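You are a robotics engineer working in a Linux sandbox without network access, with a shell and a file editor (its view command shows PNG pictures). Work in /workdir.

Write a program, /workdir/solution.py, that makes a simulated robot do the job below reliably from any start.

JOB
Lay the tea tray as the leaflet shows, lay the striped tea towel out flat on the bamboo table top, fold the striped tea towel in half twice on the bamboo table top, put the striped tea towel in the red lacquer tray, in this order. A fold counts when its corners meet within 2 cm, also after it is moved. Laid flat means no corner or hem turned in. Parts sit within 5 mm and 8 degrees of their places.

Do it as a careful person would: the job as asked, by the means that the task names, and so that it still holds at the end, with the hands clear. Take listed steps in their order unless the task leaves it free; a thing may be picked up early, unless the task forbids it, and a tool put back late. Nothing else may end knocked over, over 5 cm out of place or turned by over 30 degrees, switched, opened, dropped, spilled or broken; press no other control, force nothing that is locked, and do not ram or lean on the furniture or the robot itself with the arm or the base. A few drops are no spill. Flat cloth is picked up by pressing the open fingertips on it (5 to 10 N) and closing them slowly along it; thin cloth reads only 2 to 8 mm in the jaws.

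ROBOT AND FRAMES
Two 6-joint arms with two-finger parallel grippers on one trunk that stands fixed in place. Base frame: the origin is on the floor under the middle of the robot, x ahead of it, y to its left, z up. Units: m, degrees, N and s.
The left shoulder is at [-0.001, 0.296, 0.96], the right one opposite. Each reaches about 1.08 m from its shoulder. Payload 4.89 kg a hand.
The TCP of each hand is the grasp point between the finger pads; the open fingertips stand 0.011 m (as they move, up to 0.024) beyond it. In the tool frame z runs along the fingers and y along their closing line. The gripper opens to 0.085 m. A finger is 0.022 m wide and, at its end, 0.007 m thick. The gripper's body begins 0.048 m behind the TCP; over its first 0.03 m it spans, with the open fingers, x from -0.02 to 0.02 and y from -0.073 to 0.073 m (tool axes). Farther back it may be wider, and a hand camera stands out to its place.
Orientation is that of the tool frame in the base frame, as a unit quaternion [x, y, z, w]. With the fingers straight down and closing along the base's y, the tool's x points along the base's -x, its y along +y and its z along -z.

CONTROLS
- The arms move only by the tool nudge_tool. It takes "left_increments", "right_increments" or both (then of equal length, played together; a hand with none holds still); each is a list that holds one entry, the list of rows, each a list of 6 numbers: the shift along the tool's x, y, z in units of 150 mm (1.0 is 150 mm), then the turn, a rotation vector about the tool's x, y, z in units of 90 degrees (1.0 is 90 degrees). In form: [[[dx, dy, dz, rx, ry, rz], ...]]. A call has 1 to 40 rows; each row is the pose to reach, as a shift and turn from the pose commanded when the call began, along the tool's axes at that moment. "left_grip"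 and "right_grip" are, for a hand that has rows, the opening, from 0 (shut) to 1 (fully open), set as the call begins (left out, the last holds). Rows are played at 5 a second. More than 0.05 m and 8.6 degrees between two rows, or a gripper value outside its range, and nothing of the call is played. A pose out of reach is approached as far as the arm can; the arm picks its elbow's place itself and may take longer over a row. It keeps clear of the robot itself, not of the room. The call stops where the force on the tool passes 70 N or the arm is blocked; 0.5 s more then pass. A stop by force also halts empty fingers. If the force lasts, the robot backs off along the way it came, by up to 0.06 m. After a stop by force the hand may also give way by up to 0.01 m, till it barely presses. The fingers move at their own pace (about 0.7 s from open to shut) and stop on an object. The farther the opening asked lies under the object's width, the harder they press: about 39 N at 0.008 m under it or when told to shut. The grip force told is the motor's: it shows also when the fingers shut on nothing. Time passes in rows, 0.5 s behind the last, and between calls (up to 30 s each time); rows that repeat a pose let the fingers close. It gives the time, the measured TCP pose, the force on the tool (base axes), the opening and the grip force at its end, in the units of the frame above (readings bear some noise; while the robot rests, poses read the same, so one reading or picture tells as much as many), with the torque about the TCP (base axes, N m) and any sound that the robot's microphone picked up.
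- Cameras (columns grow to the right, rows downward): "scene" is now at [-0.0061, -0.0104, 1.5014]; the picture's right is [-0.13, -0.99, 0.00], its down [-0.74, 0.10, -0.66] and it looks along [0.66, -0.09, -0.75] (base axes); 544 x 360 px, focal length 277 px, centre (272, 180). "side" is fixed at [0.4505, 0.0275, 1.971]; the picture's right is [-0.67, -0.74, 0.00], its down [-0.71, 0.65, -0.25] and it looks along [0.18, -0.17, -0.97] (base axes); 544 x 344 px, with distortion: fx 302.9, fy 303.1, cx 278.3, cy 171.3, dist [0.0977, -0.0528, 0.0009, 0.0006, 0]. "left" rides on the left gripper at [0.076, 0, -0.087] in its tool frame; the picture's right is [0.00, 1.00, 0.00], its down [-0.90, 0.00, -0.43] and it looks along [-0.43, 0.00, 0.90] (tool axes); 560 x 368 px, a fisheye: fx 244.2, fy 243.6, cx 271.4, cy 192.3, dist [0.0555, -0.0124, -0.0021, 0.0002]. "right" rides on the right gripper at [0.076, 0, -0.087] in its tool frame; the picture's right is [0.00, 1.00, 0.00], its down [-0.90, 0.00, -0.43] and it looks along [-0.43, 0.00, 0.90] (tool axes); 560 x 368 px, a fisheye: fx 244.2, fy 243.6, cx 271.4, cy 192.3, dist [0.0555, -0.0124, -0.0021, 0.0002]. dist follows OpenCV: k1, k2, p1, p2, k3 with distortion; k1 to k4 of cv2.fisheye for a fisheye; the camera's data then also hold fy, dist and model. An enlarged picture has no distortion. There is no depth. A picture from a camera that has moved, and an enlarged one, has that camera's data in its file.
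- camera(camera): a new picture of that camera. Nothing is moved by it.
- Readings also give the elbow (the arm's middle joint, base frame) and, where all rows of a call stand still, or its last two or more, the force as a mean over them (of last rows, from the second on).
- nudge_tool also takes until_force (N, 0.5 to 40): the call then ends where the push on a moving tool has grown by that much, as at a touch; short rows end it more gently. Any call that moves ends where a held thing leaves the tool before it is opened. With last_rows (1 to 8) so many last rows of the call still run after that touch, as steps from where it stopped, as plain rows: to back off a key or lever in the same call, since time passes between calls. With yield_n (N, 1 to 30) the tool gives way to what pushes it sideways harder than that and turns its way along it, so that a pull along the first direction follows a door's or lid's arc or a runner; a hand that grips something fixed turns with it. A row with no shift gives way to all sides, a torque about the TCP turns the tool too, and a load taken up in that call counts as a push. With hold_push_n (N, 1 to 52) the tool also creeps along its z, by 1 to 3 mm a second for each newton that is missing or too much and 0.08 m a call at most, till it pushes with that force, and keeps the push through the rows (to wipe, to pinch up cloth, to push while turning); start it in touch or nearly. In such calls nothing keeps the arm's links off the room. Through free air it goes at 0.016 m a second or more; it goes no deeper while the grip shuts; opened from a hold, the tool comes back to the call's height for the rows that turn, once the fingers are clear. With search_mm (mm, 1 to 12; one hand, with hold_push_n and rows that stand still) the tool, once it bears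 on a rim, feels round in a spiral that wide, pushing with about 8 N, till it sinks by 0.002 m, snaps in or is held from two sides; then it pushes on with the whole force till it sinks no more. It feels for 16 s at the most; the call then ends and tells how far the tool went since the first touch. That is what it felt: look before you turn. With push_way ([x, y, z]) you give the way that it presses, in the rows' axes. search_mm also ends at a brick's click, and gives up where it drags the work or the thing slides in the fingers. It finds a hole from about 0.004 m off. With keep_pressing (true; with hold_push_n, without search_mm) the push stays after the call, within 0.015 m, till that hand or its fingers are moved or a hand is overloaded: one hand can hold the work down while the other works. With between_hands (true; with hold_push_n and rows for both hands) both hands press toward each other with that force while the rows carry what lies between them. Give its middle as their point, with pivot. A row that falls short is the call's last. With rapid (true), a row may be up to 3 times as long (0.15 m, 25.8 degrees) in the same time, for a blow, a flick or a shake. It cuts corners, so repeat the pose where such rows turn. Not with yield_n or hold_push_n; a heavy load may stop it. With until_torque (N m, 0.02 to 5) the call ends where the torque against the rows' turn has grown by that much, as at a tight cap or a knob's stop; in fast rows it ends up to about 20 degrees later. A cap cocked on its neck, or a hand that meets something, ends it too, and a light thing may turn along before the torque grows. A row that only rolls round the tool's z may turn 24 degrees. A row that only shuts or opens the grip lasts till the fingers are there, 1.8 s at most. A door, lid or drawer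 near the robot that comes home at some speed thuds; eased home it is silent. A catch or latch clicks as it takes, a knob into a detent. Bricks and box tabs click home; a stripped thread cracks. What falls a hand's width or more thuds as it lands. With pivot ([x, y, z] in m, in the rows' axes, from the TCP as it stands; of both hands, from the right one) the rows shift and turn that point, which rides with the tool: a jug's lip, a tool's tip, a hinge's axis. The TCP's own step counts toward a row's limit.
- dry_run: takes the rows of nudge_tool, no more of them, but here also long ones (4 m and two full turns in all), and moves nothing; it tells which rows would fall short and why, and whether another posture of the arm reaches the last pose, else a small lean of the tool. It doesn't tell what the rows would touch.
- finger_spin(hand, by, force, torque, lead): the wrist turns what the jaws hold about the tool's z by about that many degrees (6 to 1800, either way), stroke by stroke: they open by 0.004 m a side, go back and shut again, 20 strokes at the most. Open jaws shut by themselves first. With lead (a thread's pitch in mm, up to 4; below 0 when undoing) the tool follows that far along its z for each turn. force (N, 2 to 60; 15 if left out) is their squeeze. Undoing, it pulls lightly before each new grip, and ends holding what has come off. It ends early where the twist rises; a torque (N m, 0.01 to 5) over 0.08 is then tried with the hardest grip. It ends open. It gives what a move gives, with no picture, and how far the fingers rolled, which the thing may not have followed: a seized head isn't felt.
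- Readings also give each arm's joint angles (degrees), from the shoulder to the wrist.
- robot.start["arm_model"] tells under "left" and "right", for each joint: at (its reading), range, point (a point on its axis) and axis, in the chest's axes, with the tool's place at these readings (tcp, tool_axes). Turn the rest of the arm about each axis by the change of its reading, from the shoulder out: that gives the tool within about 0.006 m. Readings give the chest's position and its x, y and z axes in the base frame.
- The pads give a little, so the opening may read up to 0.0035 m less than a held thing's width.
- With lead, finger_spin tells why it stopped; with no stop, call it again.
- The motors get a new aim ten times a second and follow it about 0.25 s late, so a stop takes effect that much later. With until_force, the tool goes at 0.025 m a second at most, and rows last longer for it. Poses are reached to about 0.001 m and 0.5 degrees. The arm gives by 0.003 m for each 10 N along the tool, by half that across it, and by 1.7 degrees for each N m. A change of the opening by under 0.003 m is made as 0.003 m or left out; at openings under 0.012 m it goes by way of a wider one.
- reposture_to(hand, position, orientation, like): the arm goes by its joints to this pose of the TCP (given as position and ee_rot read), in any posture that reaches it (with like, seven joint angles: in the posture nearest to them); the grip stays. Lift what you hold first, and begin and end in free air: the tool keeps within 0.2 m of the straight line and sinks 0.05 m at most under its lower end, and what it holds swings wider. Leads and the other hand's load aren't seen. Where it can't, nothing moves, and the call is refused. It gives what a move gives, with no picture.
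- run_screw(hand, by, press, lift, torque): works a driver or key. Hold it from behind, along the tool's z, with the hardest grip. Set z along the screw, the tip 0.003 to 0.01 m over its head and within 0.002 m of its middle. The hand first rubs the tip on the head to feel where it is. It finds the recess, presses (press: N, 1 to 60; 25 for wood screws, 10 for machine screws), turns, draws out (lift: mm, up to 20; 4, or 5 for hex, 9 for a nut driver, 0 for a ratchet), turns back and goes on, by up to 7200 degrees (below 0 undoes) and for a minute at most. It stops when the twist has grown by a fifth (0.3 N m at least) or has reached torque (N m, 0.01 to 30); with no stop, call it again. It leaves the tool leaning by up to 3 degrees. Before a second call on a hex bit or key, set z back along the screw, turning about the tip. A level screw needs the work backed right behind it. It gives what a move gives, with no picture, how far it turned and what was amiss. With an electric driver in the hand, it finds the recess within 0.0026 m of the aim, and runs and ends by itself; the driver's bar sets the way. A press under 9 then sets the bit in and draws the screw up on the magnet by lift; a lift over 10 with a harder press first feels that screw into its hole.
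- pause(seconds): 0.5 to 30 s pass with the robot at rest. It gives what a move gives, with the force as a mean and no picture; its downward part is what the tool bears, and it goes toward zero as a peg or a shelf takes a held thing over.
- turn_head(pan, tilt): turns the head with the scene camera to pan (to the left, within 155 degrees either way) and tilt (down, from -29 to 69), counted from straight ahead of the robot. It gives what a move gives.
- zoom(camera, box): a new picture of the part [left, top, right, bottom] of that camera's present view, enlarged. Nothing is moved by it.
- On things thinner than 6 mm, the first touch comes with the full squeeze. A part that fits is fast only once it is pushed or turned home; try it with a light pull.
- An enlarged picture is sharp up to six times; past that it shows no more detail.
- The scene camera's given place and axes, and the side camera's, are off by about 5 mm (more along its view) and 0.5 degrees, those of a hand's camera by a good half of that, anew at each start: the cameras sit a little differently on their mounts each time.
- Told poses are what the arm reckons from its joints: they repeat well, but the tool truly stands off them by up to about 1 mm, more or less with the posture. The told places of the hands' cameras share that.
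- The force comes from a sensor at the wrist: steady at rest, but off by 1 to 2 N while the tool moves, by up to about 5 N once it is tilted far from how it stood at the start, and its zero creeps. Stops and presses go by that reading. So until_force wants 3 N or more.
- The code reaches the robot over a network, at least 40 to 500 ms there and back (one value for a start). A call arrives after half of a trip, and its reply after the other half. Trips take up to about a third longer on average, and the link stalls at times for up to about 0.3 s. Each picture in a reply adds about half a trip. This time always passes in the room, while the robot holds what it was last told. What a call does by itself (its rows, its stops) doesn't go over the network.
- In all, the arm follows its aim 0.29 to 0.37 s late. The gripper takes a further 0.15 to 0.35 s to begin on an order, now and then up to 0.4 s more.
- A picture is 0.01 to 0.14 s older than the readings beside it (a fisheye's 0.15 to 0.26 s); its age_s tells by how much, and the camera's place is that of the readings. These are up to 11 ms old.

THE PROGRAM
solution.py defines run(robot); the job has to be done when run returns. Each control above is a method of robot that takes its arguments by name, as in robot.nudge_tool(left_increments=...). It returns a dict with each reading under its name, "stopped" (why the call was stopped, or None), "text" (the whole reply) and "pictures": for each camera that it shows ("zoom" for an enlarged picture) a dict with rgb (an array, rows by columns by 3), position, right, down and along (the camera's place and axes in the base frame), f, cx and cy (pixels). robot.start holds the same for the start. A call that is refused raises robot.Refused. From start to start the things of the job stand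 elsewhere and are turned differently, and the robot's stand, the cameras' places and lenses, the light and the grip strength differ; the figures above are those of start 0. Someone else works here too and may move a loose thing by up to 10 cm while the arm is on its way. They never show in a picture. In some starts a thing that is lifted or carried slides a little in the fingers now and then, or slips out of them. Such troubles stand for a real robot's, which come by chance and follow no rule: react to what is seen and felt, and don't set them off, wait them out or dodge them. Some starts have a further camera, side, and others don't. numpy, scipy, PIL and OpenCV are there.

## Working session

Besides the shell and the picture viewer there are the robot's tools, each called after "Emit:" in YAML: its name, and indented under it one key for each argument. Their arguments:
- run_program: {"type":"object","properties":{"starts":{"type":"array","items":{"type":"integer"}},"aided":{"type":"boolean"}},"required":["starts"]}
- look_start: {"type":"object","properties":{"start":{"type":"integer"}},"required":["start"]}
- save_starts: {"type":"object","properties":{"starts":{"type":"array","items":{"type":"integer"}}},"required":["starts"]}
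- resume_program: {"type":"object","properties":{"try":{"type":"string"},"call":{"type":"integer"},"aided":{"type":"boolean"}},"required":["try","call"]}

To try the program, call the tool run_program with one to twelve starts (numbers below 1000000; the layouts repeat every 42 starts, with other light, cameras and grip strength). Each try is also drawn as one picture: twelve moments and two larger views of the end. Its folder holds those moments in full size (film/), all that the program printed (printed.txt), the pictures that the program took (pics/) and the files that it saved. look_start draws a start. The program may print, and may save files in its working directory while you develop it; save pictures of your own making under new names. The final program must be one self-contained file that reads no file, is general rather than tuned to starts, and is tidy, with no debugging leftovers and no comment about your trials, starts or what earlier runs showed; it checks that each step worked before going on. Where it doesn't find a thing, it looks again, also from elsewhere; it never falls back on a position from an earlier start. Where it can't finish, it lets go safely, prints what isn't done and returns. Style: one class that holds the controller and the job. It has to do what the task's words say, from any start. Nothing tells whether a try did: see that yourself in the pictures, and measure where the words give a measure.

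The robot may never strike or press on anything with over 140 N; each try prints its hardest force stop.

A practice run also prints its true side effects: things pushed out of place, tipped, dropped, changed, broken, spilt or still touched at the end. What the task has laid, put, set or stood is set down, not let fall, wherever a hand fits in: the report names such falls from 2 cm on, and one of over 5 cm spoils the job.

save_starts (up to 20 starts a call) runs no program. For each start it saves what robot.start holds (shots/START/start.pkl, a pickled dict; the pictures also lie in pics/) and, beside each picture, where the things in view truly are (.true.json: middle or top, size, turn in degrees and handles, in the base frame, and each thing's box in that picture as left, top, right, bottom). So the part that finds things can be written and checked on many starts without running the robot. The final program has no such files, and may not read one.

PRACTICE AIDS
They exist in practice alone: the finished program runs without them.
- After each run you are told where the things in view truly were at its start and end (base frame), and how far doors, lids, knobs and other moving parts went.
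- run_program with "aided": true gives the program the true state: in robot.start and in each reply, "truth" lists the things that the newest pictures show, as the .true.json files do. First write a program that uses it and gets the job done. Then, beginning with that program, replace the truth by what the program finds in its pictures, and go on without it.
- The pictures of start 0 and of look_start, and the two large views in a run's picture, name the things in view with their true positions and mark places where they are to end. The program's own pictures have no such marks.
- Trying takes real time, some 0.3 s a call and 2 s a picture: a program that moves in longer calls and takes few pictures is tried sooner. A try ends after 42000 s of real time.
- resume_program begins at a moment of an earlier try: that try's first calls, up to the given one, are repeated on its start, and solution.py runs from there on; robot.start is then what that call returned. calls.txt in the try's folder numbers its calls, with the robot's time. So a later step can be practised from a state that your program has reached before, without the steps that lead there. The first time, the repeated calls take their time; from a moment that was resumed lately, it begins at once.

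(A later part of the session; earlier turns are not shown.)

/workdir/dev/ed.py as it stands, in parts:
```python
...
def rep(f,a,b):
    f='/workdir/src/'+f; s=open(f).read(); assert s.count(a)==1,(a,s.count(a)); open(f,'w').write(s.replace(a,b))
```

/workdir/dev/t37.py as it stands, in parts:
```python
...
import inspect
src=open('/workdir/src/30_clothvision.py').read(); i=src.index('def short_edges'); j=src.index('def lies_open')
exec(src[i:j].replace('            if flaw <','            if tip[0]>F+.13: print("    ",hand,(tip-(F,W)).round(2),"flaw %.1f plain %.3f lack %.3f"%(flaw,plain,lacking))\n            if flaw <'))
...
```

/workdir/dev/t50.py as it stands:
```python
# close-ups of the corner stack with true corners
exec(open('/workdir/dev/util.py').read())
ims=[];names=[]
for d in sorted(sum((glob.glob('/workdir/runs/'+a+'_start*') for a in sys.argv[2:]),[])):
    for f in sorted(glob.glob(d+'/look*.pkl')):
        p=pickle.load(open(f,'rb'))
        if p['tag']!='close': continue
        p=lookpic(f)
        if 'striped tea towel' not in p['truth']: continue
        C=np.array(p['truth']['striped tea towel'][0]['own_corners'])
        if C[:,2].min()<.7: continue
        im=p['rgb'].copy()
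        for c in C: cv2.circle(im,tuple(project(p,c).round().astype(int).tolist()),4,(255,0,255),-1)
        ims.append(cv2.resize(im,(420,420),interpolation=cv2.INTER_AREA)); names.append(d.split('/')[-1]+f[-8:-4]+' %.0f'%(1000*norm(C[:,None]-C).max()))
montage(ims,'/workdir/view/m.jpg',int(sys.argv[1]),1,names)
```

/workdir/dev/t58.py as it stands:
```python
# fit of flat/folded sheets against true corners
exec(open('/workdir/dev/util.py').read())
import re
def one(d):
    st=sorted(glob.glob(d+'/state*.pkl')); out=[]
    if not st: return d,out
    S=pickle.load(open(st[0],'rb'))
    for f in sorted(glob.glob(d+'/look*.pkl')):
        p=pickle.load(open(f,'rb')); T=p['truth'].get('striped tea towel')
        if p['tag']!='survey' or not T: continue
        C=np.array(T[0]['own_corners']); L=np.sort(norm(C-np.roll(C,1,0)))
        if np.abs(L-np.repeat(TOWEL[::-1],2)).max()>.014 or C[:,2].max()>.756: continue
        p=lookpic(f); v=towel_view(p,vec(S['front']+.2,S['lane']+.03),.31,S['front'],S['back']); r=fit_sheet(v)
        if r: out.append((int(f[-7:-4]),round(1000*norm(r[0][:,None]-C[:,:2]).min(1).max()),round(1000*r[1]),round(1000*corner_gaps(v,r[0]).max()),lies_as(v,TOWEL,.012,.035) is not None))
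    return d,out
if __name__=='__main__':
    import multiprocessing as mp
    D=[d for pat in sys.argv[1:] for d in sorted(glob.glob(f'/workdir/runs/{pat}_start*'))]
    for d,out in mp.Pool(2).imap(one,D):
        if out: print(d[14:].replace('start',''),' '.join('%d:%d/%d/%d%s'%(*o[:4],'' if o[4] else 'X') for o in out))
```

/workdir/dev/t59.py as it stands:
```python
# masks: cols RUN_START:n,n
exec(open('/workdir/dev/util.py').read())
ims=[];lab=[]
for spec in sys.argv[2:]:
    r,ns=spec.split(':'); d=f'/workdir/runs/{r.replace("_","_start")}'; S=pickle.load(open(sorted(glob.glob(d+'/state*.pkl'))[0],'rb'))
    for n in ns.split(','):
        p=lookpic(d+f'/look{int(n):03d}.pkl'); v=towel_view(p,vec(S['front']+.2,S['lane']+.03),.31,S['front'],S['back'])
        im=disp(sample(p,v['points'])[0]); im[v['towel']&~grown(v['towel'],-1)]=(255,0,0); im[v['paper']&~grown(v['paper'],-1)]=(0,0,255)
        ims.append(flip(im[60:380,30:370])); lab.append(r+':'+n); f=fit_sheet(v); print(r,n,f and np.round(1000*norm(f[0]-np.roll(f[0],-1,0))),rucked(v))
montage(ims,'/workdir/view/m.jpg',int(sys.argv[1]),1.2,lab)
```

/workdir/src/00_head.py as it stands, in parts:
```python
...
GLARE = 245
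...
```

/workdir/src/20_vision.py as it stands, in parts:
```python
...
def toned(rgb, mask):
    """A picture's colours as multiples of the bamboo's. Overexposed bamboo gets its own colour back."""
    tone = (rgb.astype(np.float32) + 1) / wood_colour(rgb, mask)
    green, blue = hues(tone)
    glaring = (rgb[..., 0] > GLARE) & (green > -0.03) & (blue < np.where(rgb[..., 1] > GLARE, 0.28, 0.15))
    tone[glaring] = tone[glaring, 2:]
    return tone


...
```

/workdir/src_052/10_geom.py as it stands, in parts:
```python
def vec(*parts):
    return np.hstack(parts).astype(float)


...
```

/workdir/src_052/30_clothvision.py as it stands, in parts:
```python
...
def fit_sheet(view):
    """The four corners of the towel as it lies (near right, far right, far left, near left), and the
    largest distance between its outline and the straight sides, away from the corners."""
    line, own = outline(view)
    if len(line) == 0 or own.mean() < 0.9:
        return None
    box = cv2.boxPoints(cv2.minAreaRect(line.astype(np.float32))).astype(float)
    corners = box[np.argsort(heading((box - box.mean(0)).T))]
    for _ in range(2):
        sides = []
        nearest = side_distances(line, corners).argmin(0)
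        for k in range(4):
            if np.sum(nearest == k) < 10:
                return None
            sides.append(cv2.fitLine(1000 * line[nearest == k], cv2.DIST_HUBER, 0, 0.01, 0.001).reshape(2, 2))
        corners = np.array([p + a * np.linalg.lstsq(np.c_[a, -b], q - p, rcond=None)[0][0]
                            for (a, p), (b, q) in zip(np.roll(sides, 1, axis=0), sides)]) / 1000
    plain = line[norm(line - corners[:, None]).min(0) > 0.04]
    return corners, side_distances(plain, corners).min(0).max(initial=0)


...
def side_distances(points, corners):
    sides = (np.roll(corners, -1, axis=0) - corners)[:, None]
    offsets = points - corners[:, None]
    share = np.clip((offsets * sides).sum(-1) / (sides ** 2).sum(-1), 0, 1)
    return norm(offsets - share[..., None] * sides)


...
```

View /workdir/view/m.jpg

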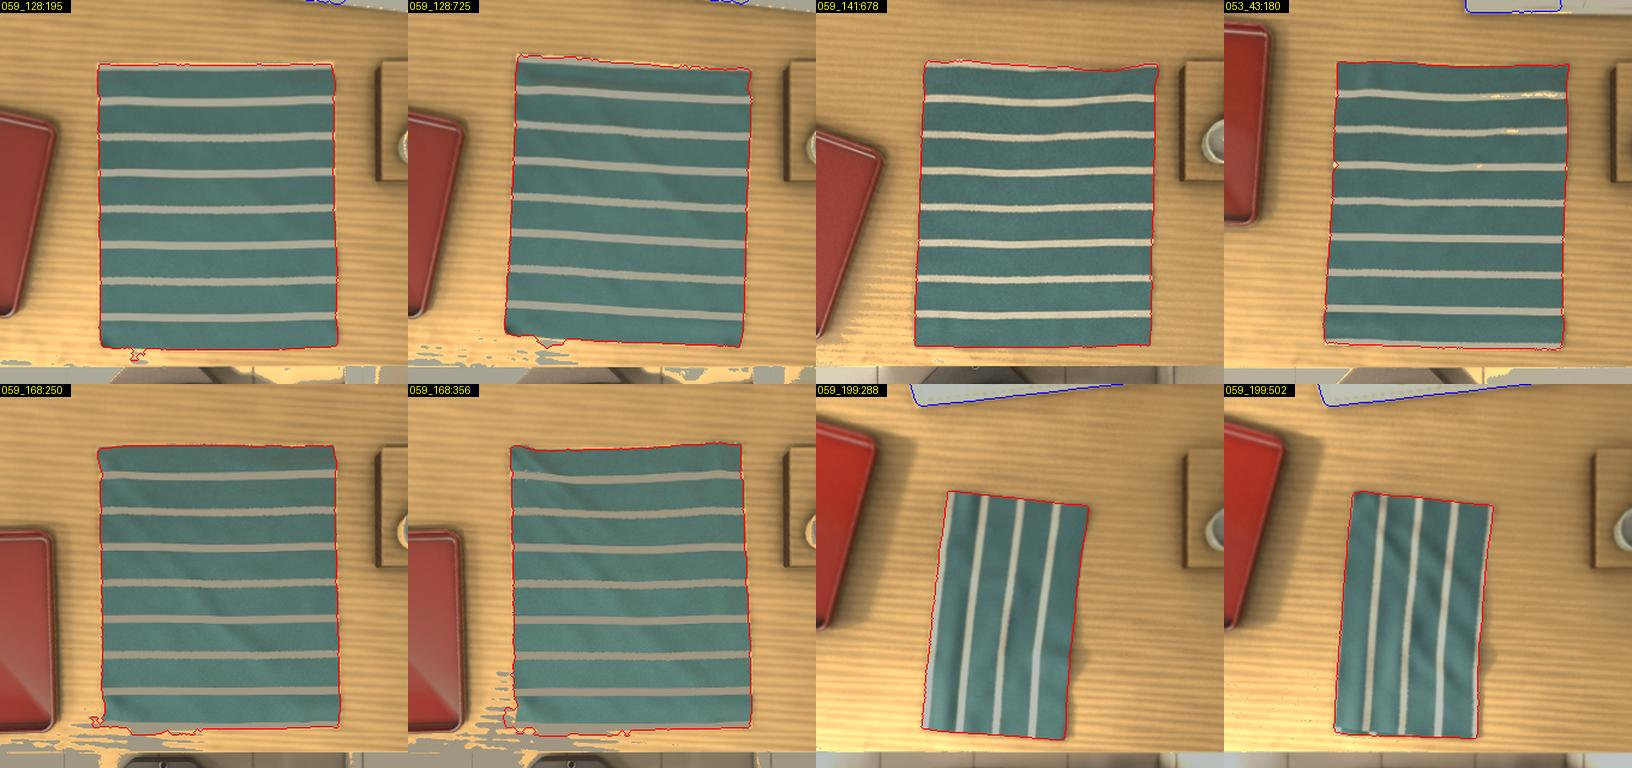

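```bash
cd /workdir/dev; cat > p_tmp.py <<'EOF'
from ed import *
rep('20_vision.py','np.where(rgb[..., 1] > GLARE, 0.28, 0.15)','np.interp(rgb[..., 1], (GLARE - 5, GLARE + 7), (0.15, 0.29))')
rep('30_clothvision.py','side_distances(plain, corners).min(0).max(initial=0)','np.percentile(vec(0, side_distances(plain, corners).min(0)), 99)')
EOF
python3 p_tmp.py; cd ..; python3 dev/t58.py 059 053 | grep "128\|168\|_43\|199\|141"
```

```text
059_128 195:9/9/6 725:11/8/4
059_141 356:9/2/6 556:9/2/6 678:8/3/4X
059_168 212:6/6/6 250:7/5/6 303:11/3/4 356:11/3/5 656:5/2/3 694:9/2/3 732:8/2/5
059_199 225:4/2/5 263:4/2/3 386:5/5/7 424:5/2/4 477:7/2/6 631:4/2/4
053_43 180:6/2/4
```

```bash
cd /workdir
python3 dev/t50.py 5 059 053; sed -n 10,20p dev/t50.py
```

```text
        C=np.array(p['truth']['striped tea towel'][0]['own_corners'])
        if C[:,2].min()<.7: continue
        im=p['rgb'].copy()
        for c in C: cv2.circle(im,tuple(project(p,c).round().astype(int).tolist()),4,(255,0,255),-1)
        ims.append(cv2.resize(im,(420,420),interpolation=cv2.INTER_AREA)); names.append(d.split('/')[-1]+f[-8:-4]+' %.0f'%(1000*norm(C[:,None]-C).max()))
montage(ims,'/workdir/view/m.jpg',int(sys.argv[1]),1,names)
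```

View /workdir/view/m.jpg

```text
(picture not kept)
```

```bash
cd /workdir; ls; wc -l src/*.py
```

```text
dev
pics
runs
shots
solution.py
src
src_033
src_035
src_042
src_044
src_051
src_052
start0
view
   72 src/00_head.py
  144 src/10_geom.py
  155 src/20_vision.py
  197 src/25_teavision.py
  190 src/30_clothvision.py
  158 src/40_ctrl.py
  319 src/50_tea.py
  503 src/60_cloth.py
    4 src/90_run.py
 1742 total
```

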